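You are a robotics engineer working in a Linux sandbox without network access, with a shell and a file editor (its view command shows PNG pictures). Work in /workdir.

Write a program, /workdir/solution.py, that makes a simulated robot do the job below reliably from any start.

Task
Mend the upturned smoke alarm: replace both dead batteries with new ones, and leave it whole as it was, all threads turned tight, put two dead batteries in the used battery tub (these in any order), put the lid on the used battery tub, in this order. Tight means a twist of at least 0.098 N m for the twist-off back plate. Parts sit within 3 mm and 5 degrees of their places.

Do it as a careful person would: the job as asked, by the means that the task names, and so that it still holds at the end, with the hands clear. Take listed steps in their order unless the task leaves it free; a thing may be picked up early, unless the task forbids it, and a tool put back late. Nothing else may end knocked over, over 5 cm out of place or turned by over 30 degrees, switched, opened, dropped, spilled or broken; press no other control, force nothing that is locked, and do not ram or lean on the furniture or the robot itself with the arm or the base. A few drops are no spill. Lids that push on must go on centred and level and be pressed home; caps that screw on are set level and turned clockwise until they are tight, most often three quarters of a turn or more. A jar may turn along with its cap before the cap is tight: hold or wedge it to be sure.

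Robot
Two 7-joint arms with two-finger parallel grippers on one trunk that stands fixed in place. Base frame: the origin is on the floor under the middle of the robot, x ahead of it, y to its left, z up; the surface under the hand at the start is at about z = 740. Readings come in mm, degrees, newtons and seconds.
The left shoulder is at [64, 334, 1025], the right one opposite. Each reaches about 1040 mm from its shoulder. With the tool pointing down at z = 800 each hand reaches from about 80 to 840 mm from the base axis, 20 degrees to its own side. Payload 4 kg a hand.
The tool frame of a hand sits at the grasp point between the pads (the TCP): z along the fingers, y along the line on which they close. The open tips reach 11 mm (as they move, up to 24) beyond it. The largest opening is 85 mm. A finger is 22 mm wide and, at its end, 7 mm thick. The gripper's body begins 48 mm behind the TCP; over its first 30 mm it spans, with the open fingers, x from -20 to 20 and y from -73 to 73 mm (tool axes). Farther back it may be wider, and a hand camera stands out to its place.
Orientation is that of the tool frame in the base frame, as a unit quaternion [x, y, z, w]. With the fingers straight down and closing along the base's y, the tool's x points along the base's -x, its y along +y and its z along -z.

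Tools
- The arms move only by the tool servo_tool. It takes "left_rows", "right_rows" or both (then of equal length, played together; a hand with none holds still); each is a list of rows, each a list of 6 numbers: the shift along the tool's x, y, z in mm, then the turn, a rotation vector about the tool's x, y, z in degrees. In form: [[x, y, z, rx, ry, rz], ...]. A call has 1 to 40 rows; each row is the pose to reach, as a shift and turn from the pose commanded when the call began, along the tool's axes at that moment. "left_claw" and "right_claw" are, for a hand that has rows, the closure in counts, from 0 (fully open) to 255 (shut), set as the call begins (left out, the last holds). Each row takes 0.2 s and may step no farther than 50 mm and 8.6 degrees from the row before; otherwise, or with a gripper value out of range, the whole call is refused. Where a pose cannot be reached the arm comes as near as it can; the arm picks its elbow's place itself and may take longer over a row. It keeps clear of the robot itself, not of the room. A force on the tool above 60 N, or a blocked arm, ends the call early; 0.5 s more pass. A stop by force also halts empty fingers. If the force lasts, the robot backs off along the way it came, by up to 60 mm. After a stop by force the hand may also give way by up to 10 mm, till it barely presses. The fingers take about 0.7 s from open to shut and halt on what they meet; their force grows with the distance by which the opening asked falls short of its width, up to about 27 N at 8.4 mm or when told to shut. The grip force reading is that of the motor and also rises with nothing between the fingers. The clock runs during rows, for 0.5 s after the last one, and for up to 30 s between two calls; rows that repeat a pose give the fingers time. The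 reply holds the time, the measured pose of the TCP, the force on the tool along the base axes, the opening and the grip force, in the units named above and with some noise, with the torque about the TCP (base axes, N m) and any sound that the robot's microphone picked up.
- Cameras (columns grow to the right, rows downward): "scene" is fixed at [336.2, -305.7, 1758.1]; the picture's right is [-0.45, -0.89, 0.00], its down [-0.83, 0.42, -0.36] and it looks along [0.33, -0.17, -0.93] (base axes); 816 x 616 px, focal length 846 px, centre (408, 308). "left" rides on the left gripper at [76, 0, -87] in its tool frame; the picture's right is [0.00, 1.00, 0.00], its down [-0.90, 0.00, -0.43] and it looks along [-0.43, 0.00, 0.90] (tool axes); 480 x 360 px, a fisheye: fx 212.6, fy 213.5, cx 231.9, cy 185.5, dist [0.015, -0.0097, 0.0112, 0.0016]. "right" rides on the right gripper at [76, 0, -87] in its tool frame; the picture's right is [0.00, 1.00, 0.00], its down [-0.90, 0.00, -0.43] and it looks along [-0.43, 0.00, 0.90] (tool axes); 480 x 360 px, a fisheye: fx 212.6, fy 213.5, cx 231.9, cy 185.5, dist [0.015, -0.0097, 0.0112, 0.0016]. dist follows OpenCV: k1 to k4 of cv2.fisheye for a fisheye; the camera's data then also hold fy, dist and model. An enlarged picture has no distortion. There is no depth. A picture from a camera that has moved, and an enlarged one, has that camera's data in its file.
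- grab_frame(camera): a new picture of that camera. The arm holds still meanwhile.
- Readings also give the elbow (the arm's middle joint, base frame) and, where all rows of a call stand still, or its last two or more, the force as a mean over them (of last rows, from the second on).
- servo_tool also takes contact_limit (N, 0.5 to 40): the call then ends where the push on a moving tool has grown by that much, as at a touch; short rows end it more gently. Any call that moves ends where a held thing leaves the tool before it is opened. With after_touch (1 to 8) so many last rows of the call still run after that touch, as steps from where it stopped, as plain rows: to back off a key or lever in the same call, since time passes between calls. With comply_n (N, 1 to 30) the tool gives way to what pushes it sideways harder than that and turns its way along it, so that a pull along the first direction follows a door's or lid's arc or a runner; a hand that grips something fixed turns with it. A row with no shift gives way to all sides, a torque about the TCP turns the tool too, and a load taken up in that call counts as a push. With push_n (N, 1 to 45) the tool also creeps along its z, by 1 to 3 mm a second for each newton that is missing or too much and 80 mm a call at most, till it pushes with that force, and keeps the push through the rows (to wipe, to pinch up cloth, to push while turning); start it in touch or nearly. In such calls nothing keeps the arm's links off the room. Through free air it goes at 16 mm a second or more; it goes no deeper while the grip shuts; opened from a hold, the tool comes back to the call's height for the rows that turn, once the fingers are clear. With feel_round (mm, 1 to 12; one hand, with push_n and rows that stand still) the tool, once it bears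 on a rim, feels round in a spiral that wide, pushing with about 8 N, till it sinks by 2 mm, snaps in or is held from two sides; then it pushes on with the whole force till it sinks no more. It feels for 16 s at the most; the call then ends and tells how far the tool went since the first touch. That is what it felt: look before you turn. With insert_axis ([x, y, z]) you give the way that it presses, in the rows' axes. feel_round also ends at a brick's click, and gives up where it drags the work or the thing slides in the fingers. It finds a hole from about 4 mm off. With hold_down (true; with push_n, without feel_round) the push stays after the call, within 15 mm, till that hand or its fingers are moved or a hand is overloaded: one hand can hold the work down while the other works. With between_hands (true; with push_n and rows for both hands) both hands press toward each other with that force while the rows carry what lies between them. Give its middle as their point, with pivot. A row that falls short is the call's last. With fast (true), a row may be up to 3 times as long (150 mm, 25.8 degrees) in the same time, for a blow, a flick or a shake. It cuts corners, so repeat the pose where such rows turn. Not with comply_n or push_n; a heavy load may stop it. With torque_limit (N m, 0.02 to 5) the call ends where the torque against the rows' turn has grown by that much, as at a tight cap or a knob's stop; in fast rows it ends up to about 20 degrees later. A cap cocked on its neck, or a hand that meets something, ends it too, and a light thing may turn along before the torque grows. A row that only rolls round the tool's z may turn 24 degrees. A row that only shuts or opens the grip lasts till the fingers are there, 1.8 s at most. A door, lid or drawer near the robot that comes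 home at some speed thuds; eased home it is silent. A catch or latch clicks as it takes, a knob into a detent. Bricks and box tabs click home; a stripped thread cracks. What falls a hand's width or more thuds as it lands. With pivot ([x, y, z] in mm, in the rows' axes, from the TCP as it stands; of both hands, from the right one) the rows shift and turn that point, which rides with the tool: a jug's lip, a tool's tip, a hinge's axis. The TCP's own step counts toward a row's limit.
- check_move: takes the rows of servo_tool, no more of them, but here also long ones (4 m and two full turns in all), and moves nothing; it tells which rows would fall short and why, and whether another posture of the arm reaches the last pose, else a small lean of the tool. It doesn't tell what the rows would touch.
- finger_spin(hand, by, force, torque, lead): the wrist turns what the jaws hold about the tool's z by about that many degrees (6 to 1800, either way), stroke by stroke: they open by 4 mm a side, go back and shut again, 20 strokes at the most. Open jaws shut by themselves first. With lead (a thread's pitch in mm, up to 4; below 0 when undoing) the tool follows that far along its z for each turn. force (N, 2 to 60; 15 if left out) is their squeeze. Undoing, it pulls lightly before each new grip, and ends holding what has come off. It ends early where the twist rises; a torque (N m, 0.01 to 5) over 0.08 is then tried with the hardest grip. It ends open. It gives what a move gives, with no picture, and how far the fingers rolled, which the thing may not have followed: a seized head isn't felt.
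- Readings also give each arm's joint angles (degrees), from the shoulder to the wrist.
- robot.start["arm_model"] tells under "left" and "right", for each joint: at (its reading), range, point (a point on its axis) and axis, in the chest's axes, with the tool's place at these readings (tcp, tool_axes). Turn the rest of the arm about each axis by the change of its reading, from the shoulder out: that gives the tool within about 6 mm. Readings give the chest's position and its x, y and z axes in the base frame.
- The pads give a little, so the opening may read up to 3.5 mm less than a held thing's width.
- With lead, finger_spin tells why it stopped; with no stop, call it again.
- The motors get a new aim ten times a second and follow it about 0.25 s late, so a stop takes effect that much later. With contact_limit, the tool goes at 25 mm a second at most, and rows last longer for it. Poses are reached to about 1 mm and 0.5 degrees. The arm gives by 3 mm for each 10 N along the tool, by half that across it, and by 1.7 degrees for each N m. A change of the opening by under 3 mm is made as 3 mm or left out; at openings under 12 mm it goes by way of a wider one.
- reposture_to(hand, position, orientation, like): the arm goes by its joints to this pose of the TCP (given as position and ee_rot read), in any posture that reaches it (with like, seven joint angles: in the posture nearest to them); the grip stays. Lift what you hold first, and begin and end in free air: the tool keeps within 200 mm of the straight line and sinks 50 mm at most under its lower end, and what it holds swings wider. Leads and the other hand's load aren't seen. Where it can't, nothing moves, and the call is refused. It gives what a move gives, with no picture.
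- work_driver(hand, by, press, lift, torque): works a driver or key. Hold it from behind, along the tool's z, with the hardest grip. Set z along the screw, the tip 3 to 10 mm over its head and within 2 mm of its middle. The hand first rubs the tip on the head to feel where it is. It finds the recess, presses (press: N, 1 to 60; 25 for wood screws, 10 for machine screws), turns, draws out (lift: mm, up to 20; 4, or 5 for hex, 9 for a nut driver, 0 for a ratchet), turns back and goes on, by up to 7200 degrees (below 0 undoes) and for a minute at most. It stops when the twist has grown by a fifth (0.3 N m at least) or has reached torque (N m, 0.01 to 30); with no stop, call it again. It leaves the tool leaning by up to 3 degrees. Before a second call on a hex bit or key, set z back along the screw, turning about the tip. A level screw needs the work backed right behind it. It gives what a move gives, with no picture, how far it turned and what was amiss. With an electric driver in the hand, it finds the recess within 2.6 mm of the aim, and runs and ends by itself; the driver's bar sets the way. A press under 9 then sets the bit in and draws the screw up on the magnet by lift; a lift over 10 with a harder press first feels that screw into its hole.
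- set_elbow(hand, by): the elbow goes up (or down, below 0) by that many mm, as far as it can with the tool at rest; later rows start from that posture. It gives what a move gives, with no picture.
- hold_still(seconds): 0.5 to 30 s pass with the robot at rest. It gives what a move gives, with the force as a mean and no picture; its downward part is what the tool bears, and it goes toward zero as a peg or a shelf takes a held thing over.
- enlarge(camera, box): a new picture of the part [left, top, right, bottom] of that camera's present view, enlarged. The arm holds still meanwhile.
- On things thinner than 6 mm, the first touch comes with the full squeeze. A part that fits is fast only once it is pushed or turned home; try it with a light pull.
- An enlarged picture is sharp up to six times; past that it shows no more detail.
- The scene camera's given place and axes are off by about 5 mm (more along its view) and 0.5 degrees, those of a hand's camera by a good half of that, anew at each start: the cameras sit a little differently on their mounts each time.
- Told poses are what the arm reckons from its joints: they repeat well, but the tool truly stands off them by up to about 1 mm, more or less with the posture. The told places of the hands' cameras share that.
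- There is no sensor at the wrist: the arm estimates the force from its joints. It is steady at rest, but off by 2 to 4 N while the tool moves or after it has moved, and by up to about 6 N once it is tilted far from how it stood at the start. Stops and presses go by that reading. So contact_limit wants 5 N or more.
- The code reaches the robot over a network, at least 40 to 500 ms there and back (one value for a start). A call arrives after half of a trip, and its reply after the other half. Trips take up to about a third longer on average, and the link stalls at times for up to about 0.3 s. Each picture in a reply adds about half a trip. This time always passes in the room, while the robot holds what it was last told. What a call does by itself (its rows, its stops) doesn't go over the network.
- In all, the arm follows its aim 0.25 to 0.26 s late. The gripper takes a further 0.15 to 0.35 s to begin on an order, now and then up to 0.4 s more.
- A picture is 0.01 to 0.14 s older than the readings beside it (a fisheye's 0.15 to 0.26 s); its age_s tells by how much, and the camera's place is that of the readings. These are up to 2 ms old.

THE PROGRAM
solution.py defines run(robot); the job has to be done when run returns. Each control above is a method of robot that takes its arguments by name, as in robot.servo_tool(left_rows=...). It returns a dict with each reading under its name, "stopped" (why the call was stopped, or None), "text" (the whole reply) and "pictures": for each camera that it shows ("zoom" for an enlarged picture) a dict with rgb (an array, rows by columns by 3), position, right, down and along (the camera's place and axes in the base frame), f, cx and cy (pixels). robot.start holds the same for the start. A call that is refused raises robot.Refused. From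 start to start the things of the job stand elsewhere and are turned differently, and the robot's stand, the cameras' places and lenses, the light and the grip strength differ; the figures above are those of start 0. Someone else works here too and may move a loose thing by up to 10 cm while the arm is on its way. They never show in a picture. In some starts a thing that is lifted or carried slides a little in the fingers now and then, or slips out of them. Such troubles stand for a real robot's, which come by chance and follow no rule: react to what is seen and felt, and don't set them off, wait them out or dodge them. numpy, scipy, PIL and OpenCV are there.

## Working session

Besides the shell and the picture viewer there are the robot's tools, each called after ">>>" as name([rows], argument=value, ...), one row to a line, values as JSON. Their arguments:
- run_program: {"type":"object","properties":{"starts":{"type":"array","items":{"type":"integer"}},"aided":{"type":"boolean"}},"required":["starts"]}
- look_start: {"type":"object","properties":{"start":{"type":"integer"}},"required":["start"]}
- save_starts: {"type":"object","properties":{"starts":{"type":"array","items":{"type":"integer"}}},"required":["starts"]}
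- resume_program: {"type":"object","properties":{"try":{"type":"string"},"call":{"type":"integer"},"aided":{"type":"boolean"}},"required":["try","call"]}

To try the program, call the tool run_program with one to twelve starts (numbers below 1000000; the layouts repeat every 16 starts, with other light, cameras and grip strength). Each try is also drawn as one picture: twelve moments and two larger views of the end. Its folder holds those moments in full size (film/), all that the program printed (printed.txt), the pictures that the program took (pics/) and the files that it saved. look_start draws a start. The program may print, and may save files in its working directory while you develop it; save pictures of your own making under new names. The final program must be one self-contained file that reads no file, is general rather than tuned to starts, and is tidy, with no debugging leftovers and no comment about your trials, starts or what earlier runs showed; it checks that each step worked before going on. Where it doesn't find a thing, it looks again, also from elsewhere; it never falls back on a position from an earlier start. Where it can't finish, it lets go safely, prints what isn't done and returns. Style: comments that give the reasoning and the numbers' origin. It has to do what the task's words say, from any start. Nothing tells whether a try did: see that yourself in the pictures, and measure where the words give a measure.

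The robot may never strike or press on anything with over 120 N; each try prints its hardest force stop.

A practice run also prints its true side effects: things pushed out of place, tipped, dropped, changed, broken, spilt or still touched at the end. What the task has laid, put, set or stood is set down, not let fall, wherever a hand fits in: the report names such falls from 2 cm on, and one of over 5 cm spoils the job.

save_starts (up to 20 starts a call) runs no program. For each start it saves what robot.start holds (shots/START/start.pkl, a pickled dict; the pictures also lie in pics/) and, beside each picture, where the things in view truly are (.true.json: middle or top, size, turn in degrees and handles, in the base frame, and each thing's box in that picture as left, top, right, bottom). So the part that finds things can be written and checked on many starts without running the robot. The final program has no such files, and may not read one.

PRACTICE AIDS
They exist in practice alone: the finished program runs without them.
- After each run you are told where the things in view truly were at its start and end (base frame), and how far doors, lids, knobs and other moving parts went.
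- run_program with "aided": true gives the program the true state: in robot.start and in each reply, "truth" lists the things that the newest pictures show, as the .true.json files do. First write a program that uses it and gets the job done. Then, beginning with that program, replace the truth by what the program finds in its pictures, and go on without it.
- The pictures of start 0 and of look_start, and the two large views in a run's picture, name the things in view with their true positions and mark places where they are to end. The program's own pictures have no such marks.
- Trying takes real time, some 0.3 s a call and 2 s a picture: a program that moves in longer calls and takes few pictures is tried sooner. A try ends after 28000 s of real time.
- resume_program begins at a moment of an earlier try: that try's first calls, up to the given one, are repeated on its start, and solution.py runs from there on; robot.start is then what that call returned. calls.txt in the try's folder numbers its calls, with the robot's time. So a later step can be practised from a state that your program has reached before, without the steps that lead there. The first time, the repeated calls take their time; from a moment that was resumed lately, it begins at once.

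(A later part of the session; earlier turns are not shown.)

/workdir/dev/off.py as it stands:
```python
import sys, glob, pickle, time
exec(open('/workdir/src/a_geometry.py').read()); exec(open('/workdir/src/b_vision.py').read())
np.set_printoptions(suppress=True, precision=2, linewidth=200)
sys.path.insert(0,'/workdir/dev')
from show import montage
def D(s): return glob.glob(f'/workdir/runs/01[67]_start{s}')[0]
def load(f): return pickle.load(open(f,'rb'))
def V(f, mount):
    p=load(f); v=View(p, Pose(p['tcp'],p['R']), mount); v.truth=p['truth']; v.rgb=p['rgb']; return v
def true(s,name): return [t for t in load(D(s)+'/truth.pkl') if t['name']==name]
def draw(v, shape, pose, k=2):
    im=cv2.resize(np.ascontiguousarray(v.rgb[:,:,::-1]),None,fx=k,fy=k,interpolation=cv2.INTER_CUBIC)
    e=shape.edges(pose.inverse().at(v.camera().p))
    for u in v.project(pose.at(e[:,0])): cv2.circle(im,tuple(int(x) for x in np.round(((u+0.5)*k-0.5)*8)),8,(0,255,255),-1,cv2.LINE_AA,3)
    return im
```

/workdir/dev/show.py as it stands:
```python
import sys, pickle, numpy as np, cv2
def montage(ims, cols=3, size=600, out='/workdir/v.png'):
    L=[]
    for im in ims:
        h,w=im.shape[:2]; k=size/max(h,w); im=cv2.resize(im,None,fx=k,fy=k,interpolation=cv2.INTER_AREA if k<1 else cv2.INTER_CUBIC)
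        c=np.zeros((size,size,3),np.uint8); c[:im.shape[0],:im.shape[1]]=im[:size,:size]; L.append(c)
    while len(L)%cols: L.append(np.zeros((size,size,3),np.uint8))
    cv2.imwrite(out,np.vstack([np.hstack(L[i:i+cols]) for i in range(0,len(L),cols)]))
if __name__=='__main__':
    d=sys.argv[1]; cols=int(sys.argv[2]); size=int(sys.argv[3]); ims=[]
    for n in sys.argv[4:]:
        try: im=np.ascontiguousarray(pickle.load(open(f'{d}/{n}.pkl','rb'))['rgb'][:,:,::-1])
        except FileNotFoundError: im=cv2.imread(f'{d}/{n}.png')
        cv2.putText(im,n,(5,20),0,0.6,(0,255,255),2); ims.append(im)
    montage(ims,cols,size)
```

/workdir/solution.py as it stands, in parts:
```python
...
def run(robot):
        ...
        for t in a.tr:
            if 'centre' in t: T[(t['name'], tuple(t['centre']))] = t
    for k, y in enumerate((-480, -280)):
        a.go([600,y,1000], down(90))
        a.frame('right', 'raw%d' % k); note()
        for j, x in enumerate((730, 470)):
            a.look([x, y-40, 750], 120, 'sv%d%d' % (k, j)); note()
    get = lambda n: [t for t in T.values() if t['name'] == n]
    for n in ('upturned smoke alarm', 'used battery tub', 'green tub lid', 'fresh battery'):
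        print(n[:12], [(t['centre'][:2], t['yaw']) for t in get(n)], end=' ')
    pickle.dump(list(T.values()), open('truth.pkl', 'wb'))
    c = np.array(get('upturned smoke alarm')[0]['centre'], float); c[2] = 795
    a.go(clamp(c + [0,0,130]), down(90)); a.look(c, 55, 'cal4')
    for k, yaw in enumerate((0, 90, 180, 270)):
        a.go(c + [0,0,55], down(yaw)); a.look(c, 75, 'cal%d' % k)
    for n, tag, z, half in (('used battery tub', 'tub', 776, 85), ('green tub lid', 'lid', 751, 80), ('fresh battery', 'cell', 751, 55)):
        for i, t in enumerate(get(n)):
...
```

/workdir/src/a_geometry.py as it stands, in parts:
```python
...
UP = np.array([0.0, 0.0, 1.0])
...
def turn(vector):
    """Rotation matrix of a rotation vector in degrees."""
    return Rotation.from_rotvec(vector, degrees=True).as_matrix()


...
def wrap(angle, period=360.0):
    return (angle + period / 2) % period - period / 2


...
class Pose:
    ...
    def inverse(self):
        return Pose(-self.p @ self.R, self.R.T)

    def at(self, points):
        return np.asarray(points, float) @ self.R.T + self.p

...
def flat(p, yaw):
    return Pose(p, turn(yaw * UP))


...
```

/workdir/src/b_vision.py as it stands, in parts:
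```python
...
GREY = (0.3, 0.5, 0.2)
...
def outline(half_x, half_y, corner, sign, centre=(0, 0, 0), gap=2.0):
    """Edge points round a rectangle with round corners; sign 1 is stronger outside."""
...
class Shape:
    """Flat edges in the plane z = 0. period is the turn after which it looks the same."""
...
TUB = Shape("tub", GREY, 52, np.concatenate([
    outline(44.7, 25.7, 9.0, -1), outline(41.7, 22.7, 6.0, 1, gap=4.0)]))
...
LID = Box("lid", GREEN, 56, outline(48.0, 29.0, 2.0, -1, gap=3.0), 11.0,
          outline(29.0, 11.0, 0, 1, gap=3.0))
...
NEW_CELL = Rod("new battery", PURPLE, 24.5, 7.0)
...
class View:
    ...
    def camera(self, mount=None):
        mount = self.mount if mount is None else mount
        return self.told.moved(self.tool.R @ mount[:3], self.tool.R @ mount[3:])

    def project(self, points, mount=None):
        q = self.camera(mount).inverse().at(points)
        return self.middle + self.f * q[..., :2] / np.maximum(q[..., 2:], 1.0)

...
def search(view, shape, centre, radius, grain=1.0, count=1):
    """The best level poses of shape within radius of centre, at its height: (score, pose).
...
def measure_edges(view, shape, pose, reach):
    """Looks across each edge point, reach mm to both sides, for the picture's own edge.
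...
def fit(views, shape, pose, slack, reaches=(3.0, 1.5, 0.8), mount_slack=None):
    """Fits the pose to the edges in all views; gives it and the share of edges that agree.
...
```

View /workdir/v.png

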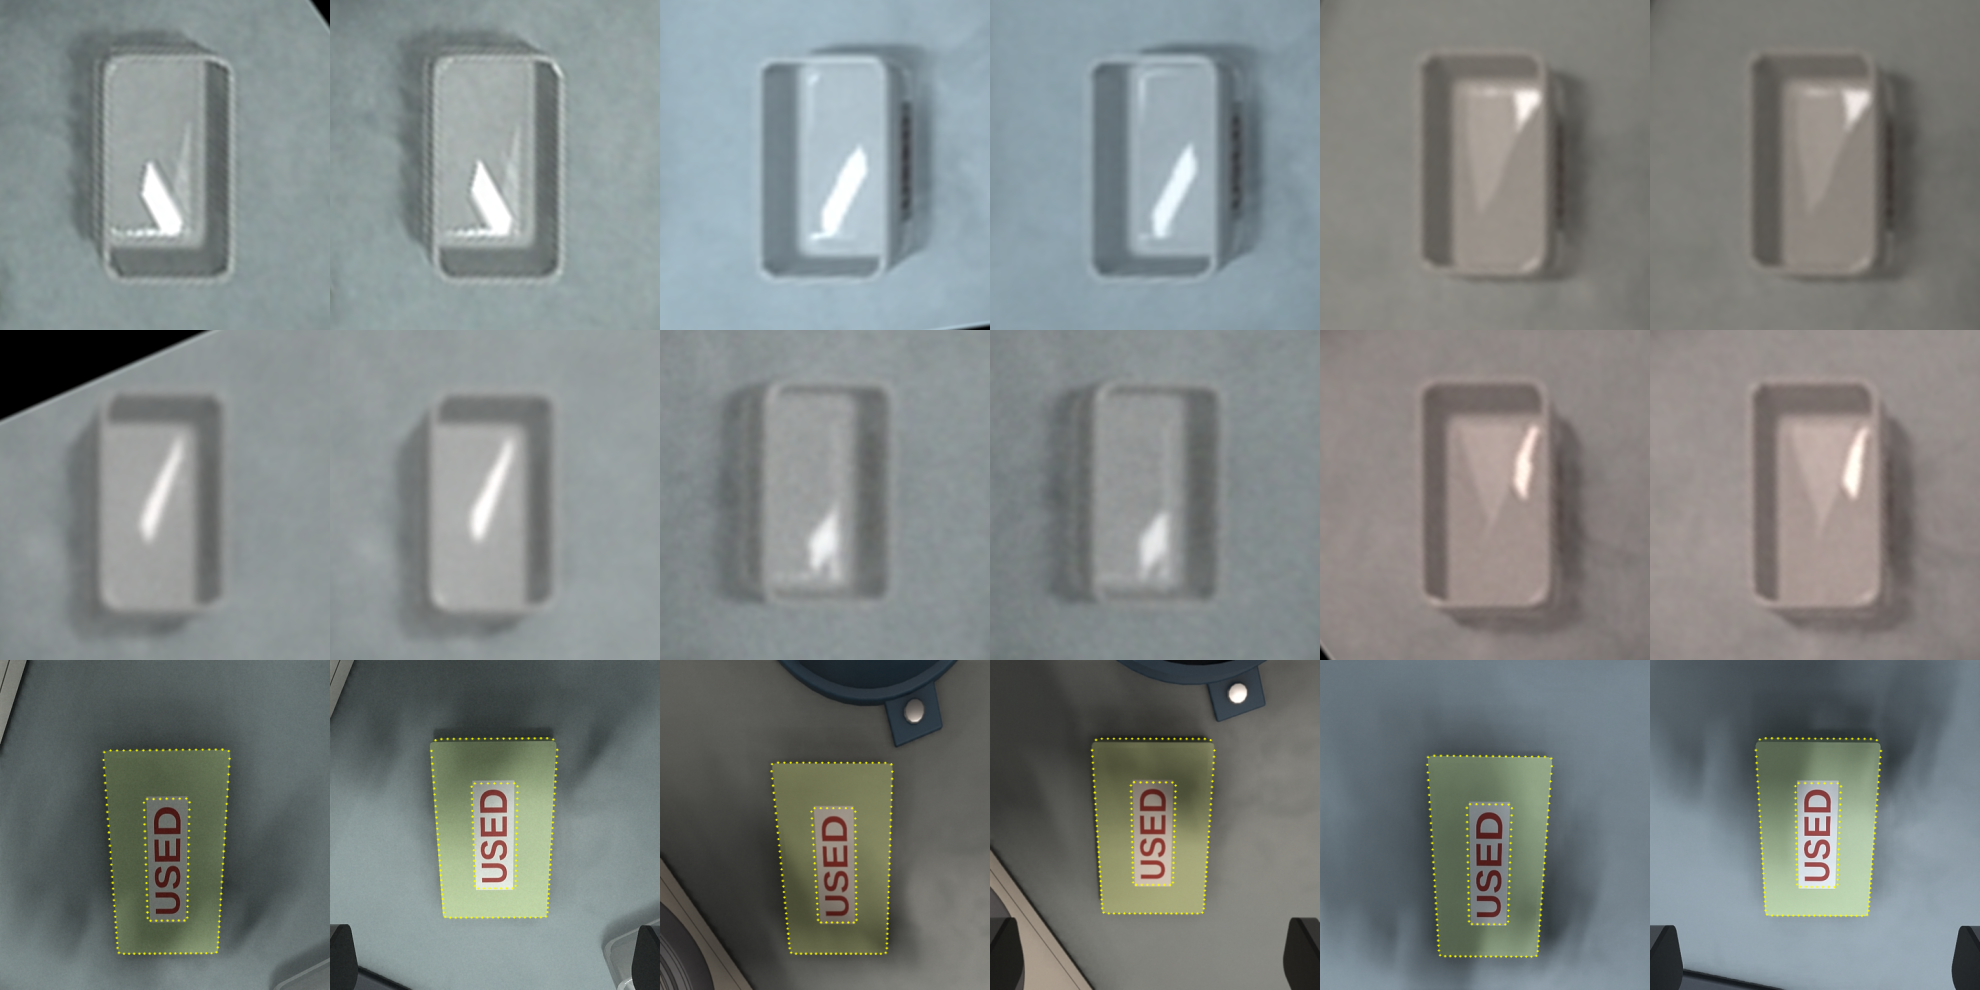

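```bash
cd /workdir; cat > /tmp/a.py <<'EOF'
exec(open('/workdir/dev/off.py').read())
def dbl(v): return np.stack([v[...,0]**2-v[...,1]**2,2*v[...,0]*v[...,1]],-1)
def search2(view, shape, centre, radius, grain=1.0, count=1, eps=0.01, blur=1.0):
    border = int(shape.radius / grain) + 3
    half = int(radius / grain) + border
    slopes = np.nan_to_num(view.slopes(shape.tint, centre, half, grain))
    d = cv2.GaussianBlur(dbl(slopes),(0,0),blur)
    field = (d / (np.linalg.norm(d, axis=-1, keepdims=True) + eps**2)).astype(np.float32)
    edges = shape.edges(1e4 * UP)
    best = np.full((2 * (half - border) + 1,) * 2, -1.0)
    best_yaw = np.zeros_like(best)
    for yaw in np.arange(0, shape.period, np.degrees(2.2 * grain / shape.radius)):
        R = turn(yaw * UP)[:2, :2]
        cells = np.round(edges[:, 0, :2] @ R.T / grain).astype(int) + border
        stencil = np.zeros((2 * border + 1,) * 2 + (2,), np.float32)
        np.add.at(stencil, (cells[:, 0], cells[:, 1]), dbl(edges[:, 1, :2] @ R.T) / len(edges))
        score = cv2.matchTemplate(field, stencil, cv2.TM_CCORR)
        best_yaw[score > best] = yaw
        best = np.maximum(best, score)
    found = []
    for _ in range(count):
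        i, j = np.unravel_index(np.argmax(best), best.shape)
        offset = grain * np.array([i - half + border, j - half + border, 0])
        found.append((float(best[i, j]), flat(centre + offset, best_yaw[i, j])))
        cv2.circle(best, (int(j), int(i)), int(30 / grain), -1.0, -1)
    return found
T2=Shape('t',GREY,52,outline(43.5,24.5,7.5,1))
for s in range(32,48):
    m=np.zeros(6); t=time.time()
    vs=[V(f'{D(s)}/sv{k}.pkl',m) for k in ('00','01','10','11')]
    out=''
    T=true(s,'used battery tub'); L=true(s,'green tub lid')
    for eps in (0.01,0.005):
        hits=[]
        for v,c in zip(vs,((700,-520),(470,-520),(700,-320),(470,-320))):
            hits+=search2(v,T2,np.array([*c,776],float),190,1.5,4,eps)
        good=[max([sc for sc,p in hits if np.linalg.norm(p.p[:2]-t_['centre'][:2])<12 and abs(wrap(p.yaw-t_['yaw'],180))<10]+[0]) for t_ in T]
        bad=max([(sc,tuple(np.round(p.p[:2]))) for sc,p in hits if min(np.linalg.norm(p.p[:2]-t_['centre'][:2]) for t_ in T+L)>35])
        out+=' | %s bad %.2f (%d,%d)'%(np.array(good),bad[0],*bad[1])
    print(s,out,'%.1fs'%(time.time()-t))
EOF
python3 /tmp/a.py
```

```text
32  | [0.88] bad 0.87 (281,-622) | [0.95] bad 0.87 (281,-622) 3.3s
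33  | [0.95] bad 0.77 (649,-419) | [0.98] bad 0.79 (649,-419) 3.2s
34  | [0.91] bad 0.78 (757,-479) | [0.96] bad 0.81 (756,-458) 3.1s
35  | [0.95] bad 0.76 (652,-424) | [0.97] bad 0.78 (652,-424) 3.2s
36  | [0.95] bad 0.76 (646,-430) | [0.97] bad 0.78 (646,-430) 3.0s
37  | [0.91] bad 0.75 (650,-428) | [0.96] bad 0.78 (650,-428) 3.3s
38  | [0.91] bad 0.88 (284,-624) | [0.96] bad 0.89 (284,-619) 3.1s
39  | [0.94] bad 0.77 (648,-420) | [0.97] bad 0.79 (648,-420) 3.3s
40  | [0.91] bad 0.75 (650,-426) | [0.96] bad 0.79 (654,-418) 3.3s
41  | [0.84] bad 0.76 (648,-428) | [0.92] bad 0.79 (648,-428) 3.2s
42  | [0.91] bad 0.77 (648,-479) | [0.96] bad 0.79 (648,-479) 3.3s
43  | [0.91] bad 0.79 (654,-422) | [0.96] bad 0.82 (654,-422) 3.2s
44  | [0.94] bad 0.78 (648,-430) | [0.97] bad 0.80 (648,-430) 3.1s
45  | [0.95] bad 0.77 (652,-430) | [0.97] bad 0.79 (652,-430) 3.3s
46  | [0.95] bad 0.92 (281,-624) | [0.98] bad 0.92 (281,-624) 3.2s
47  | [0.9] bad 0.74 (650,-428) | [0.94] bad 0.78 (654,-419) 3.2s
```

```bash
cd /workdir; cat > /tmp/a.py <<'EOF'
exec(open('/workdir/dev/off.py').read())
M=load('/tmp/M.pkl')
LID.marks=outline(28.8,10.0,0,1,gap=3.0)
def resid(v,sh,q):
    pts,pix,ac,tr=measure_edges(v,sh,q,1.2)
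    e=sh.edges(q.inverse().at(v.camera().p)); n=v.project(q.at(e[:,0]+0.1*e[:,1]))-v.project(q.at(e[:,0]))
    r=np.sum((pix-v.project(q.at(pts)))*ac,1)/np.sum(n*ac,1)*0.1
    return np.where(tr>0.5,r,np.nan)
import warnings; warnings.simplefilter('ignore')
for sh,name,tag,z in ((TUB,'used battery tub','tub',776),(LID,'green tub lid','lid',751),(NEW_CELL,'fresh battery','cell',751)):
    E=[];RR=[]
    for s in range(32,48):
        m=M[s][0]
        for i,t in enumerate(true(s,name)):
            vs=[V(f'{D(s)}/{tag}{i}{k}.pkl',m) for k in range(2)]
            c=np.array([*t['centre'][:2],z],float)
            sc,p0=search(vs[0],sh,c,15)[0]
            p1,q1=fit(vs[:1],sh,p0,[3,3,0,0,0,3])
            p,q=fit(vs,sh,p1,[3,3,5,0,0,3])
            E.append(np.r_[sc,q1,q,(p1.p-c)[:2],wrap(p1.yaw-t['yaw'],180),p.p-c,wrap(p.yaw-t['yaw'],180)])
            if q>0.5: RR.append(resid(vs[0],sh,p))
            else: print(s,tag,E[-1])
    E=np.array(E); k=E[:,2]>0.5
    print(tag,'min',E[k,:3].min(0),'mean',E[k].mean(0),'sd',E[k].std(0)[3:])
    r=np.nanmedian(RR,0); e=sh.edges(1e4*UP)
    groups={}
    for ri,row in zip(r,e):
        n=np.round(row[1]*1.0,1); key=('x' if abs(n[0])==1 else 'y' if abs(n[1])==1 else 'corner', int(round(row[0]@row[1])) if abs(n).max()==1 else int(np.sign(row[0]@row[1])))
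        groups.setdefault(key,[]).append(ri)
    print({k:round(float(np.nanmean(v)),2) for k,v in groups.items()})
for n in ('cal3','tub00','tub01','lid00','lid01','cell00','cell01','cell10','cell11'):
    p=load(f'{D(42)}/{n}.pkl'); print(n,p['tcp'],[t['centre'] for t in p['truth'] if t['name']=='used battery tub' and 'centre' in t],end='; ')
EOF
python3 /tmp/a.py
```

```text
36 tub [ 0.75  0.75  0.46 -0.43 -1.8  -0.32 -0.48 -1.94 -1.08 -0.14]
tub min [0.53 0.42 0.53] mean [ 0.76  0.68  0.69  0.51  0.2  -0.09  0.59  0.18  0.8  -0.19] sd [0.93 0.87 0.3  0.97 0.87 0.81 0.31]
{('x', -45): 0.16, ('x', -46): 0.23, ('corner', -1): -0.04, ('y', -30): 0.1, ('y', -26): 0.02, ('x', 42): 0.47, ('corner', 1): 0.41, ('y', 23): 0.43}
43 lid [ 0.75  0.42  0.43 -0.22 -1.58 -0.12 -1.07 -1.55  0.14 -0.17]
lid min [0.75 0.55 0.56] mean [ 0.77  0.77  0.77  0.26 -0.73 -0.07  0.28 -0.48  1.41 -0.08] sd [0.64 0.95 0.31 0.57 0.88 0.55 0.3 ]
{('x', -48): 0.05, ('corner', -1): 0.3, ('y', -29): -0.06, ('x', 29): 0.99, ('y', 10): 0.08}
cell min [0.74 0.66 0.56] mean [ 0.77  0.89  0.82  0.25  0.24 -0.3   0.2   0.25 -0.12 -0.28] sd [0.77 0.96 0.45 0.77 0.94 0.97 0.5 ]
{('y', -7): 0.15, ('x', -24): 0.03}
cal3 [ 650.1 -470.5  850. ] [[521.0, -656.0, 758.0]]; tub00 [ 510.5 -586.3  849.9] [[521.0, -656.0, 758.0]]; tub01 [ 521.4 -655.9  849.4] [[521.0, -656.0, 758.0]]; lid00 [ 687.9 -273.9  850.9] [[464.0, -647.0, 758.0]]; lid01 [ 692.2 -343.8  850.3] [[464.0, -647.0, 758.0]]; cell00 [ 605.9 -552.4  850.2] [[464.0, -647.0, 758.0]]; cell01 [ 629.7 -618.6  849.8] [[464.0, -647.0, 758.0]]; cell10 [ 691.7 -664.1  850.3] [[464.0, -647.0, 758.0]]; cell11 [ 673.9 -602.3  850.3] [[464.0, -647.0, 758.0]]; 
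```

```bash
cd /workdir; sed -n '/^def run/,$p' runs/009_start0/solution.py; cut -c1-250 runs/009_start0/printed.txt | head -24; grep -o "STOP.*" runs/0{08,09,10,11}_start0/printed.txt | cut -d: -f2- | sort | uniq -c
```

```text
def run(robot):
    a = Arm(robot); L = Arm(robot, 'left')
    a.p = np.array([560,-420,860.]); a.R = down(90)
    c = np.array([700, -420, 795.])
    u = c - [64, 334, 795]; u /= np.linalg.norm(u); az = np.degrees(np.arctan2(u[1], u[0]))
    RL = down(az + 180, 60); zl = RL[:, 2]; print(az, RL)
    park = np.array([376, 100, 1040.])
    L.go(park, down(az + 180), claw=255)
    print(L.last['left_joint angles'])
    touch = c - 50 * u - 24.3 * zl
    for k, x in enumerate((685.5, 714.5)):
        a.go([700,-420,850], down(90), claw=claw(17.5))
        L.go(touch - 40 * zl, RL)
        print(L.last['left_joint angles'], L.last['left_elbow'])
        L.go(touch - 10 * zl, RL)
        L.go(touch + 8 * zl, RL, contact_limit=6, step=4)
        print('   in', (L.pos() - touch) @ zl)
        L.play([(L.p, L.R)] * 5, tag='press', push_n=20, hold_down=True)
        a.look(c, 80, 'held%d' % k); print('    ', [(t['name'][:4], t['centre'], t['tilt']) for t in a.tr if 'dead' in t['name'] or 'alarm' in t['name']])
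        a.frame('left', 'left%d' % k)
        al = np.array([t['centre'] for t in a.tr if 'alarm' in t['name']][0])
        R = rv([0, 3 if k == 0 else -3, 0]) @ down(90); z = R[:, 2]
        b = np.array([x - 700 + al[0], al[1] - 0.3, 783.])
        at = lambda d: b - z * (24.5 - d)
        a.go(at(-12), R)
        a.go(at(3.5), contact_limit=6, step=3)
        print('   depth', (a.pos() - at(0)) @ z)
        a.grip(255)
        a.frame('scene', 'scene%d' % k)
        for t in range(12):
            a.rel([0,0,2], tag='pull')
            pop = 'pop' in a.last['text']
            print('    left', a.last['left_position'], a.last['left_ft_force'])
            a.frame('left', 'l%d_%d' % (k, t)); print('    ', [(t['name'][:4], t['centre'], t['tilt']) for t in a.tr if 'dead' in t['name'] or 'alarm' in t['name']])
            if pop: break
        a.rel([0,0,15], step=5)
        a.go([x,-420,860], down(90))
        L.last = a.last; L.p = L.pos()
        L.go(touch - 40 * zl, RL)
        L.go(park, down(az + 180))
        a.look(a.p - [0,0,20], 60, 'dead%d' % k); a.say('dead', 'alarm')
        if a.last['right_opening'] < 10 or not pop: return
        t = np.array([693, -233, 860])
        a.go(t, down(92))
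        a.go(t - [0,0,50])
        a.look([693,-233,760], 90, 'tub%d' % k)
        a.go(t - [0,0,105], contact_limit=6, step=4)
        a.grip(claw(15.5))
        a.look([693,-233,760], 90, 'tubin%d' % k); a.say('dead', 'tub')
        a.go(t - [0,0,40], step=15)
        a.go(t)
        a.look([693,-233,760], 70, 'tubafter%d' % k); a.say('dead', 'tub')
    a.go([700,-420,850], down(90), claw=0)
    a.look([700,-420,790], 70, 'empty90')
    a.go([700,-420,850], down(270))
    a.look([700,-420,790], 70, 'empty270')
    a.go([700,-420,850], down(180))
    a.look([700,-420,790], 70, 'empty180')
-49.85232421708214 [[ 0.32 -0.76  0.56]
 [-0.38 -0.64 -0.66]
 [ 0.87  0.   -0.5 ]]
go       t 21.3 p [ 375.7  100.1 1039.9] yaw 130.2 e [-0.3  0.1 -0.1] [-0.2  0.2  0.1] F [-0.8  0.3  0. ] T [-0.12, -0.21, 0.07] op 0.0 17.9  
[56.0, 12.4, 25.3, 94.6, -5.7, 74.3, 20.3]
go       t 23.2 p [ 699.8 -420.   849.8] yaw 89.9 e [-0.2  0.  -0.2] [-0.1  0.1 -0.1] F [-1.7  0.6 -0.4] T [-0.21, -0.16, 0.01] op 18.4 0.2  
go       t 26.8 p [ 630.7 -339.   827.3] yaw 130.4 e [-1.16  0.22  0.15] [0.1 0.2 0.2] F [-2.8  1.6  3.5] T [0.04, 0.05, 0.11] op 0.0 17.9  
[41.2, 67.3, -17.4, 67.3, -25.4, -15.5, 39.2] [354.9, 79.0, 1189.1]
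go       t 27.7 p [ 648.  -359.3  812.4] yaw 130.2 e [-0.61 -0.23  0.25] [0.1 0.  0.1] F [-2.6  2.   2.9] T [0.04, 0.0, 0.12] op 0.0 18.3  
go       t 29.5 p [ 655.7 -367.3  806.6] yaw 130.2 e [ 0.29 -0.16  0.54] [ 0.1 -0.   0.1] F [-4.6  4.1  4.5] T [-0.12, 0.01, 0.29] op 0.0 17.7 STOP (left hand): the force on the tool changed by as much as was asked; the commanded pose now lies on the
   in 2.1789186242420864
press    t 31.1 p [ 656.1 -367.6  806.3] yaw 130.3 e [ 0.37 -0.08  0.53] [0.1 0.  0.2] F [-10.7  12.8   9. ] T [-0.07, 0.03, 0.29] op 0.0 16.7  
     [('dead', [686.0, -421.0, 783.0], 0), ('dead', [715.0, -421.0, 783.0], 0), ('uptu', [701.0, -420.0, 771.0], 0)]
go       t 32.5 p [ 687.1 -420.5  819.6] yaw 89.8 e [-1.31 -0.2   0.15] [-0.   0.1 -0.2] F [-1.2 -0.5  0.4] T [-0.12, -0.16, 0.07] op 18.4 0.1  
go       t 34.3 p [ 687.2 -420.3  804.4] yaw 89.9 e [-0.4   0.    0.43] [-0.1 -0.  -0.1] F [ 0.4 -0.3  0.6] T [0.0, -0.05, -0.03] op 18.0 0.1  
   depth 3.0926927868820275
grip255  t 35.5 p [ 687.1 -420.1  804.4] yaw 89.9 e [-0.5   0.2   0.43] [-0.1 -0.  -0.1] F [ 0.7 -0.2  0. ] T [-0.03, 0.08, 0.02] op 14.4 26.7  
pull     t 36.5 p [ 687.1 -420.2  804.4] yaw 89.8 e [-0.5   0.1  -1.57] [-0.1 -0.2 -0.2] F [ 2.5  0.5 -2. ] T [-0.03, 0.06, 0.05] op 14.0 27.1  
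    left [656.1, -367.5, 806.3] [-11.1, 13.2, 9.1]
     [('dead', [686.0, -421.0, 783.0], 0), ('dead', [715.0, -421.0, 783.0], 0), ('uptu', [701.0, -420.0, 771.0], 0)]
pull     t 37.5 p [ 686.8 -420.   805.9] yaw 89.9 e [-0.8   0.3  -2.07] [-0.1 -0.  -0.1] F [ 1.1 -0.5 -3.3] T [0.02, 0.14, 0.09] op 14.0 27.0  
    left [656.1, -367.5, 806.4] [-11.2, 13.2, 9.0]
     [('dead', [686.0, -421.0, 785.0], 0), ('dead', [715.0, -421.0, 783.0], 0), ('uptu', [701.0, -420.0, 771.0], 0)]
pull     t 39.3 p [ 687.2 -420.4  810.2] yaw 89.9 e [-0.4  -0.1   0.23] [ 0.1 -0.  -0.1] F [-0.3  1.7  1.2] T [0.22, 0.07, 0.14] op 14.0 26.9  ['heard: pop']
      2 STOP  (right hand): the force on the tool changed by as much as was asked; the commanded pose now lies on the row's line, as far along as  
      2 STOP (left hand): the force on the tool changed by as much as was asked; the commanded pose now lies on the row's line, as far along as th 
      4 STOP (right hand): the force on the tool changed by as much as was asked; the commanded pose now lies on the row's line, as far along as t 
      1 STOP (right hand): the held thing left the tool; the commanded pose is now the measured one 
```

```bash
cd /workdir; ls -la . src dev runs; cat src/a_geometry.py; cat src/b_vision.py
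```

```text
.:
total 12892
drwxr-xr-x  8 agent agent    4096 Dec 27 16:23 .
drwxr-xr-x 22 root  root     4096 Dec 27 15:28 ..
drwxr-xr-x  2 agent agent    4096 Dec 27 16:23 dev
-rw-r--r--  1 agent agent 2938594 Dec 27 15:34 m0.png
-rw-r--r--  1 agent agent 2657561 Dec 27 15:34 m1.png
-rw-r--r--  1 agent agent 2871729 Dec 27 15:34 m2.png
-rw-r--r--  1 agent agent 2880168 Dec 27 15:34 m3.png
drwxr-xr-x  2 agent agent    4096 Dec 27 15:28 pics
drwxr-xr-x 32 agent agent    4096 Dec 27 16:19 runs
drwxr-xr-x 18 agent agent    4096 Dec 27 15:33 shots
-rw-r--r--  1 agent agent    6898 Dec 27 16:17 solution.py
drwxr-xr-x  2 agent agent    4096 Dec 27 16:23 src
drwxr-xr-x  3 agent agent    4096 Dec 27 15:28 start0
-rw-r--r--  1 agent agent 1801778 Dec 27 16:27 v.png

dev:
total 36
drwxr-xr-x 2 agent agent 4096 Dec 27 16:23 .
drwxr-xr-x 8 agent agent 4096 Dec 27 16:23 ..
-rw-r--r-- 1 agent agent  399 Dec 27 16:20 all.py
-rw-r--r-- 1 agent agent 4922 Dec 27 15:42 base.py
-rw-r--r-- 1 agent agent 1086 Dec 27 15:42 f.py
-rw-r--r-- 1 agent agent  893 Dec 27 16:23 off.py
-rw-r--r-- 1 agent agent 1138 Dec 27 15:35 ortho.py
-rw-r--r-- 1 agent agent  889 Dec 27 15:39 show.py

runs:
total 128
drwxr-xr-x 32 agent agent 4096 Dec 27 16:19 .
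drwxr-xr-x  8 agent agent 4096 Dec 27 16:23 ..
drwxr-xr-x  4 agent agent 4096 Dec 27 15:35 002_start0
drwxr-xr-x  4 agent agent 4096 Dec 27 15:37 003_start0
drwxr-xr-x  4 agent agent 4096 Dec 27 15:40 004_start0
drwxr-xr-x  4 agent agent 4096 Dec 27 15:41 005_start6
drwxr-xr-x  4 agent agent 4096 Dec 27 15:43 006_start0
drwxr-xr-x  4 agent agent 4096 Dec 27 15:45 007_start0
drwxr-xr-x  4 agent agent 4096 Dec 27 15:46 008_start0
drwxr-xr-x  4 agent agent 4096 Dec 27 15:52 009_start0
drwxr-xr-x  4 agent agent 4096 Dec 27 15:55 010_start0
drwxr-xr-x  4 agent agent 4096 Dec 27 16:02 011_start0
drwxr-xr-x  4 agent agent 4096 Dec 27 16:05 012_start0
drwxr-xr-x  4 agent agent 4096 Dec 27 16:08 013_start0
drwxr-xr-x  4 agent agent 4096 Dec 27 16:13 014_start0
drwxr-xr-x  4 agent agent 4096 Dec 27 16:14 015_start0
drwxr-xr-x  4 agent agent 4096 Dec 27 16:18 016_start32
drwxr-xr-x  4 agent agent 4096 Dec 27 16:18 016_start33
drwxr-xr-x  4 agent agent 4096 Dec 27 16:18 016_start34
drwxr-xr-x  4 agent agent 4096 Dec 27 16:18 016_start35
drwxr-xr-x  4 agent agent 4096 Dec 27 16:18 016_start36
drwxr-xr-x  4 agent agent 4096 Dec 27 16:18 016_start37
drwxr-xr-x  4 agent agent 4096 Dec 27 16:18 016_start38
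drwxr-xr-x  4 agent agent 4096 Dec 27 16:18 016_start39
drwxr-xr-x  4 agent agent 4096 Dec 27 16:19 017_start40
drwxr-xr-x  4 agent agent 4096 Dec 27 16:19 017_start41
drwxr-xr-x  4 agent agent 4096 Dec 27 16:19 017_start42
drwxr-xr-x  4 agent agent 4096 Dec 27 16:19 017_start43
drwxr-xr-x  4 agent agent 4096 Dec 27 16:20 017_start44
drwxr-xr-x  4 agent agent 4096 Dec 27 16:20 017_start45
drwxr-xr-x  4 agent agent 4096 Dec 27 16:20 017_start46
drwxr-xr-x  4 agent agent 4096 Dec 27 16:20 017_start47

src:
total 24
drwxr-xr-x 2 agent agent  4096 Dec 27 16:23 .
drwxr-xr-x 8 agent agent  4096 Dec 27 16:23 ..
-rw-r--r-- 1 agent agent  1835 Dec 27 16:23 a_geometry.py
-rw-r--r-- 1 agent agent 11003 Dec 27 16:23 b_vision.py
import cv2
import numpy as np
from scipy.ndimage import gaussian_filter1d
from scipy.optimize import least_squares
from scipy.spatial.transform import Rotation

UP = np.array([0.0, 0.0, 1.0])


# ---------------------------------------------------------------------------- geometry

def turn(vector):
    """Rotation matrix of a rotation vector in degrees."""
    return Rotation.from_rotvec(vector, degrees=True).as_matrix()


def turn_vector(matrix):
    return Rotation.from_matrix(matrix).as_rotvec(degrees=True)


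def unit(vector):
    return vector / np.linalg.norm(vector, axis=-1, keepdims=True)


def wrap(angle, period=360.0):
    return (angle + period / 2) % period - period / 2


def azimuth(vector):
    return float(np.degrees(np.arctan2(vector[1], vector[0])))


class Pose:
    """A place p and axes R (columns), in the base frame unless said otherwise."""

    def __init__(self, p, R=np.eye(3)):
        self.p, self.R = np.array(p, float), np.array(R, float)

    def __mul__(self, other):
        return Pose(self.at(other.p), self.R @ other.R)

    def inverse(self):
        return Pose(-self.p @ self.R, self.R.T)

    def at(self, points):
        return np.asarray(points, float) @ self.R.T + self.p

    def moved(self, shift=(0, 0, 0), twist=(0, 0, 0)):
        """Shifted along and turned about the base's axes."""
        return Pose(self.p + shift, turn(twist) @ self.R)

    def at_height(self, z):
        return Pose([self.p[0], self.p[1], z], self.R)

    @property
    def yaw(self):
        return azimuth(self.R[:, 0])

    @property
    def tilt(self):
        return float(np.degrees(np.arccos(min(1.0, abs(self.R[2, 2])))))


def flat(p, yaw):
    return Pose(p, turn(yaw * UP))


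def apart(a, b):
    """Level distance between two poses."""
    return float(np.linalg.norm((a.p - b.p)[:2]))


# ---------------------------------------------------------------------------- shapes
# A shape is a set of edge points, each a row of place, normal and tangent. The normal points
# to the side where the shape's tint is stronger. Tints are weights on log R, G and B, so an
# edge's contrast depends neither on the brightness nor on the camera's colour cast.

GREY = (0.3, 0.5, 0.2)
GREEN = (0.0, 1.0, -1.0)
PURPLE = (0.5, -1.0, 0.5)
BROWN = (1.0, 0.0, -1.0)


def outline(half_x, half_y, corner, sign, centre=(0, 0, 0), gap=2.0):
    """Edge points round a rectangle with round corners; sign 1 is stronger outside."""
    rows = []
    for quarter in range(4):
        R = turn(90 * quarter * UP)
        a, b = (half_x, half_y) if quarter % 2 == 0 else (half_y, half_x)
        straight, arc = 2 * (b - corner), corner * np.pi / 2
        for s in spread(straight, gap):
            rows.append([R @ [a, s, 0], R[:, 0], R[:, 1]])
        for s in spread(arc, gap):
            A = turn((45 + 90 * s / arc) * UP)
            rows.append([R @ ([a - corner, b - corner, 0] + corner * A[:, 0]), R @ A[:, 0], R @ A[:, 1]])
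    rows = np.array(rows)
    rows[:, 0] += centre
    rows[:, 1] *= sign
    return rows


def spread(length, gap):
    """Evenly spaced places along a stretch of that length, about its middle."""
    count = int(round(length / gap))
    return (np.arange(count) - (count - 1) / 2) * length / max(count, 1)


def arcs(radius, half_angle, sign, gap=2.5):
    """Edge points on two opposite arcs about the x axis."""
    angles = spread(2 * half_angle, np.degrees(gap / radius))
    frames = [turn((a + end) * UP) for end in (0, 180) for a in angles]
    return np.array([[radius * A[:, 0], sign * A[:, 0], A[:, 1]] for A in frames])


class Shape:
    """Flat edges in the plane z = 0. period is the turn after which it looks the same."""

    def __init__(self, name, tint, radius, points, period=180):
        self.name, self.tint, self.radius, self.points, self.period = name, tint, radius, points, period

    def edges(self, eye):
        return self.points


class Box(Shape):
    """A coloured box: its outline runs along the foot of each side that faces the eye."""

    def __init__(self, name, tint, radius, top, height, marks):
        super().__init__(name, tint, radius, top)
        self.height, self.marks = height, marks

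    def edges(self, eye):
        rows = self.points.copy()
        facing = np.sum((rows[:, 0] - eye) * rows[:, 1], axis=1) > 0
        rows[facing, 0, 2] -= self.height
        return np.concatenate([rows, self.marks])


class Rod(Shape):
    """A coloured cylinder along x: its two flanks, and the eye's side of its end circles."""

    def __init__(self, name, tint, half_length, r):
        super().__init__(name, tint, half_length + 2, None)
        self.half_length, self.r = half_length, r

    def edges(self, eye):
        along = np.array([1.0, 0.0, 0.0])
        toward = unit(eye * [0, 1, 1])
        across = np.cross(toward, along)
        rows = []
        for side in (-1, 1):
            for s in spread(2 * self.half_length - 4, 2.5):
                rows.append([s * along + side * self.r * across, -side * across, along])
            for a in np.radians(spread(100, 12)):
                out = np.cos(a) * toward + np.sin(a) * across
                rows.append([side * self.half_length * along + (self.r - 0.3) * out,
                             -side * along, np.cross(along, out)])
        return np.array(rows)


# All sizes below were measured on the things themselves, in pictures rectified to their planes.
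# Back plate, x along it, z = 0 on its top face: middle hole, two oval holes, two bayonet slots.
PLATE = Shape("back plate", GREY, 47, np.concatenate([
    outline(10.8, 10.8, 10.8, 1, gap=1.5),
    outline(4.3, 2.1, 2.1, 1, (27.4, 0, 0), 1.5), outline(4.3, 2.1, 2.1, 1, (-27.4, 0, 0), 1.5),
    arcs(39.0, 18, -1), arcs(44.3, 18, 1)]))
# The alarm's deck, x toward the plus marks: the two red and the two dark squares by the bays.
DECK = Shape("battery bays", GREY, 42, np.concatenate([
    outline(3.9, 4.4, 0, 1, (x, y, 0), 1.5) for x in (-32.0, 32.0) for y in (-14.5, 14.5)]))
# The tub's rim, a bright band 3 mm wide.
TUB = Shape("tub", GREY, 52, np.concatenate([
    outline(44.7, 25.7, 9.0, -1), outline(41.7, 22.7, 6.0, 1, gap=4.0)]))
# The lid, z = 0 on its top, with the white label.
LID = Box("lid", GREEN, 56, outline(48.0, 29.0, 2.0, -1, gap=3.0), 11.0,
          outline(29.0, 11.0, 0, 1, gap=3.0))
# AA cells: the sleeve is 14 mm thick and 49 mm long.
NEW_CELL = Rod("new battery", PURPLE, 24.5, 7.0)
DEAD_CELL = Rod("dead battery", BROWN, 24.5, 7.0)


# ---------------------------------------------------------------------------- seeing

class View:
    """One enlarged picture of the right hand's camera, with the tool's pose at that moment.

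    mount is the camera's error on its mount (shift, then turn, in the tool's axes); all views
    share the one array, which the calibration fills in.
    """

    def __init__(self, picture, tool, mount):
        self.log = np.log(np.asarray(picture["rgb"], np.float32) + 12)  # 12 calms the dark's grain
        self.f = picture["f"]
        self.middle = np.array([picture["cx"], picture["cy"]]) - 0.5
        self.told = Pose(picture["position"], np.c_[picture["right"], picture["down"], picture["along"]])
        self.tool, self.mount = tool, mount

    def camera(self, mount=None):
        mount = self.mount if mount is None else mount
        return self.told.moved(self.tool.R @ mount[:3], self.tool.R @ mount[3:])

    def project(self, points, mount=None):
        q = self.camera(mount).inverse().at(points)
        return self.middle + self.f * q[..., :2] / np.maximum(q[..., 2:], 1.0)

    def sample(self, tint, points):
        """The tint at a grid of places in the room; NaN outside the picture."""
        pixels = self.project(points).astype(np.float32)
        return cv2.remap(self.log @ np.float32(tint), pixels, None, cv2.INTER_LINEAR, borderValue=np.nan)

    def slopes(self, tint, centre, half, grain):
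        """Tint gradient per mm on a level square about centre; axis 0 is x, axis 1 is y."""
        steps = np.arange(-2 * half, 2 * half + 1) * grain / 2
        grid = np.stack(np.broadcast_arrays(steps[:, None], steps[None, :], 0.0), axis=-1) + centre
        smooth = cv2.GaussianBlur(self.sample(tint, grid), (0, 0), 1.6)[::2, ::2]
        return np.stack(np.gradient(smooth, grain), axis=-1)


def search(view, shape, centre, radius, grain=1.0, count=1):
    """The best level poses of shape within radius of centre, at its height: (score, pose).

    The score, 0 to 1, is the mean agreement of the picture's edge directions with the shape's.
    """
    border = int(shape.radius / grain) + 3
    half = int(radius / grain) + border
    slopes = np.nan_to_num(view.slopes(shape.tint, centre, half, grain))
    # Soft shadows stay under 0.02 per mm; real edges count fully, whatever their contrast.
    field = (slopes / (np.linalg.norm(slopes, axis=-1, keepdims=True) + 0.02)).astype(np.float32)
    edges = shape.edges(1e4 * UP)
    best = np.full((2 * (half - border) + 1,) * 2, -1.0)
    best_yaw = np.zeros_like(best)
    for yaw in np.arange(0, shape.period, np.degrees(2.2 * grain / shape.radius)):
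        R = turn(yaw * UP)[:2, :2]
        cells = np.round(edges[:, 0, :2] @ R.T / grain).astype(int) + border
        stencil = np.zeros((2 * border + 1,) * 2 + (2,), np.float32)
        np.add.at(stencil, (cells[:, 0], cells[:, 1]), edges[:, 1, :2] @ R.T / len(edges))
        score = cv2.matchTemplate(field, stencil, cv2.TM_CCORR)
        best_yaw[score > best] = yaw
        best = np.maximum(best, score)
    found = []
    for _ in range(count):
        i, j = np.unravel_index(np.argmax(best), best.shape)
        offset = grain * np.array([i - half + border, j - half + border, 0])
        found.append((float(best[i, j]), flat(centre + offset, best_yaw[i, j])))
        cv2.circle(best, (int(j), int(i)), int(12 / grain), -1.0, -1)
    return found


def measure_edges(view, shape, pose, reach):
    """Looks across each edge point, reach mm to both sides, for the picture's own edge.

    Gives the shape's points, the pixels found, the direction across the edge (scaled to mm per
    pixel), and how far to trust each.
    """
    eye = view.camera().p
    edges = shape.edges(pose.inverse().at(eye))
    place, normal, tangent = pose.at(edges[:, 0]), edges[:, 1] @ pose.R.T, edges[:, 2] @ pose.R.T
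    pixel = np.linalg.norm(pose.p - eye) / view.f
    steps = np.arange(-reach - 1.0, reach + 1.01, 0.1)
    lines = place[:, None] + normal[:, None] * steps[:, None]
    profile = np.mean([view.sample(shape.tint, lines + s * tangent[:, None]) for s in (-0.5, 0, 0.5)], axis=0)
    slope = np.nan_to_num(gaussian_filter1d(profile, max(0.3, pixel) / 0.1, axis=1, order=1)) / 0.1
    peak = np.argmax(slope * np.exp(-0.5 * (steps / reach) ** 2), axis=1)
    rows = np.arange(len(peak))
    for _ in range(4):  # the weighting only chose the peak; climb to its true top
        peak = np.clip(peak, 1, len(steps) - 2)
        peak += np.argmax([slope[rows, peak + d] for d in (-1, 0, 1)], axis=0) - 1
    strength = np.where(np.abs(steps[peak]) <= reach, np.maximum(slope[rows, peak], 0), 0)
    run = unit(view.project(place + 0.1 * tangent) - view.project(place))
    across = np.stack([run[:, 1], -run[:, 0]], axis=1) * pixel
    return edges[:, 0], view.project(lines[rows, peak]), across, strength ** 2 / (strength ** 2 + 0.03 ** 2)


def fit(views, shape, pose, slack, reaches=(3.0, 1.5, 0.8), mount_slack=None):
    """Fits the pose to the edges in all views; gives it and the share of edges that agree.

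    slack is how far the pose may be off: mm along and degrees about the base's axes. With
    mount_slack the camera's mount is fitted too.
    """
    scale = np.r_[slack, np.zeros(6) if mount_slack is None else mount_slack]
    mount, mount_before = views[0].mount, views[0].mount.copy()
    free = scale > 0
    x = np.zeros(free.sum())

    def unpack(x):
        change = np.zeros(12)
        change[free] = x * scale[free]
        return pose.moved(change[:3], change[3:6]), mount_before + change[6:]

    def misses(x):
        now, now_mount = unpack(x)
        return np.concatenate([np.sum((view.project(now.at(points), now_mount) - pixels) * across, axis=1)
                               for view, (points, pixels, across, _) in zip(views, seen)])

    for reach in reaches:
        seen = [measure_edges(view, shape, unpack(x)[0], reach) for view in views]
        trust = np.concatenate([s[3] for s in seen])
        for _ in range(2):  # reweighting makes stray edges count for little
            weight = np.sqrt(trust / (1 + (misses(x) / (0.3 * reach)) ** 2)) / 0.5
            x = least_squares(lambda x: np.r_[weight * misses(x), x], x, method="lm").x
        mount[:] = unpack(x)[1]
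    return unpack(x)[0], float(np.mean(trust * (np.abs(misses(x)) < 0.5)))
```

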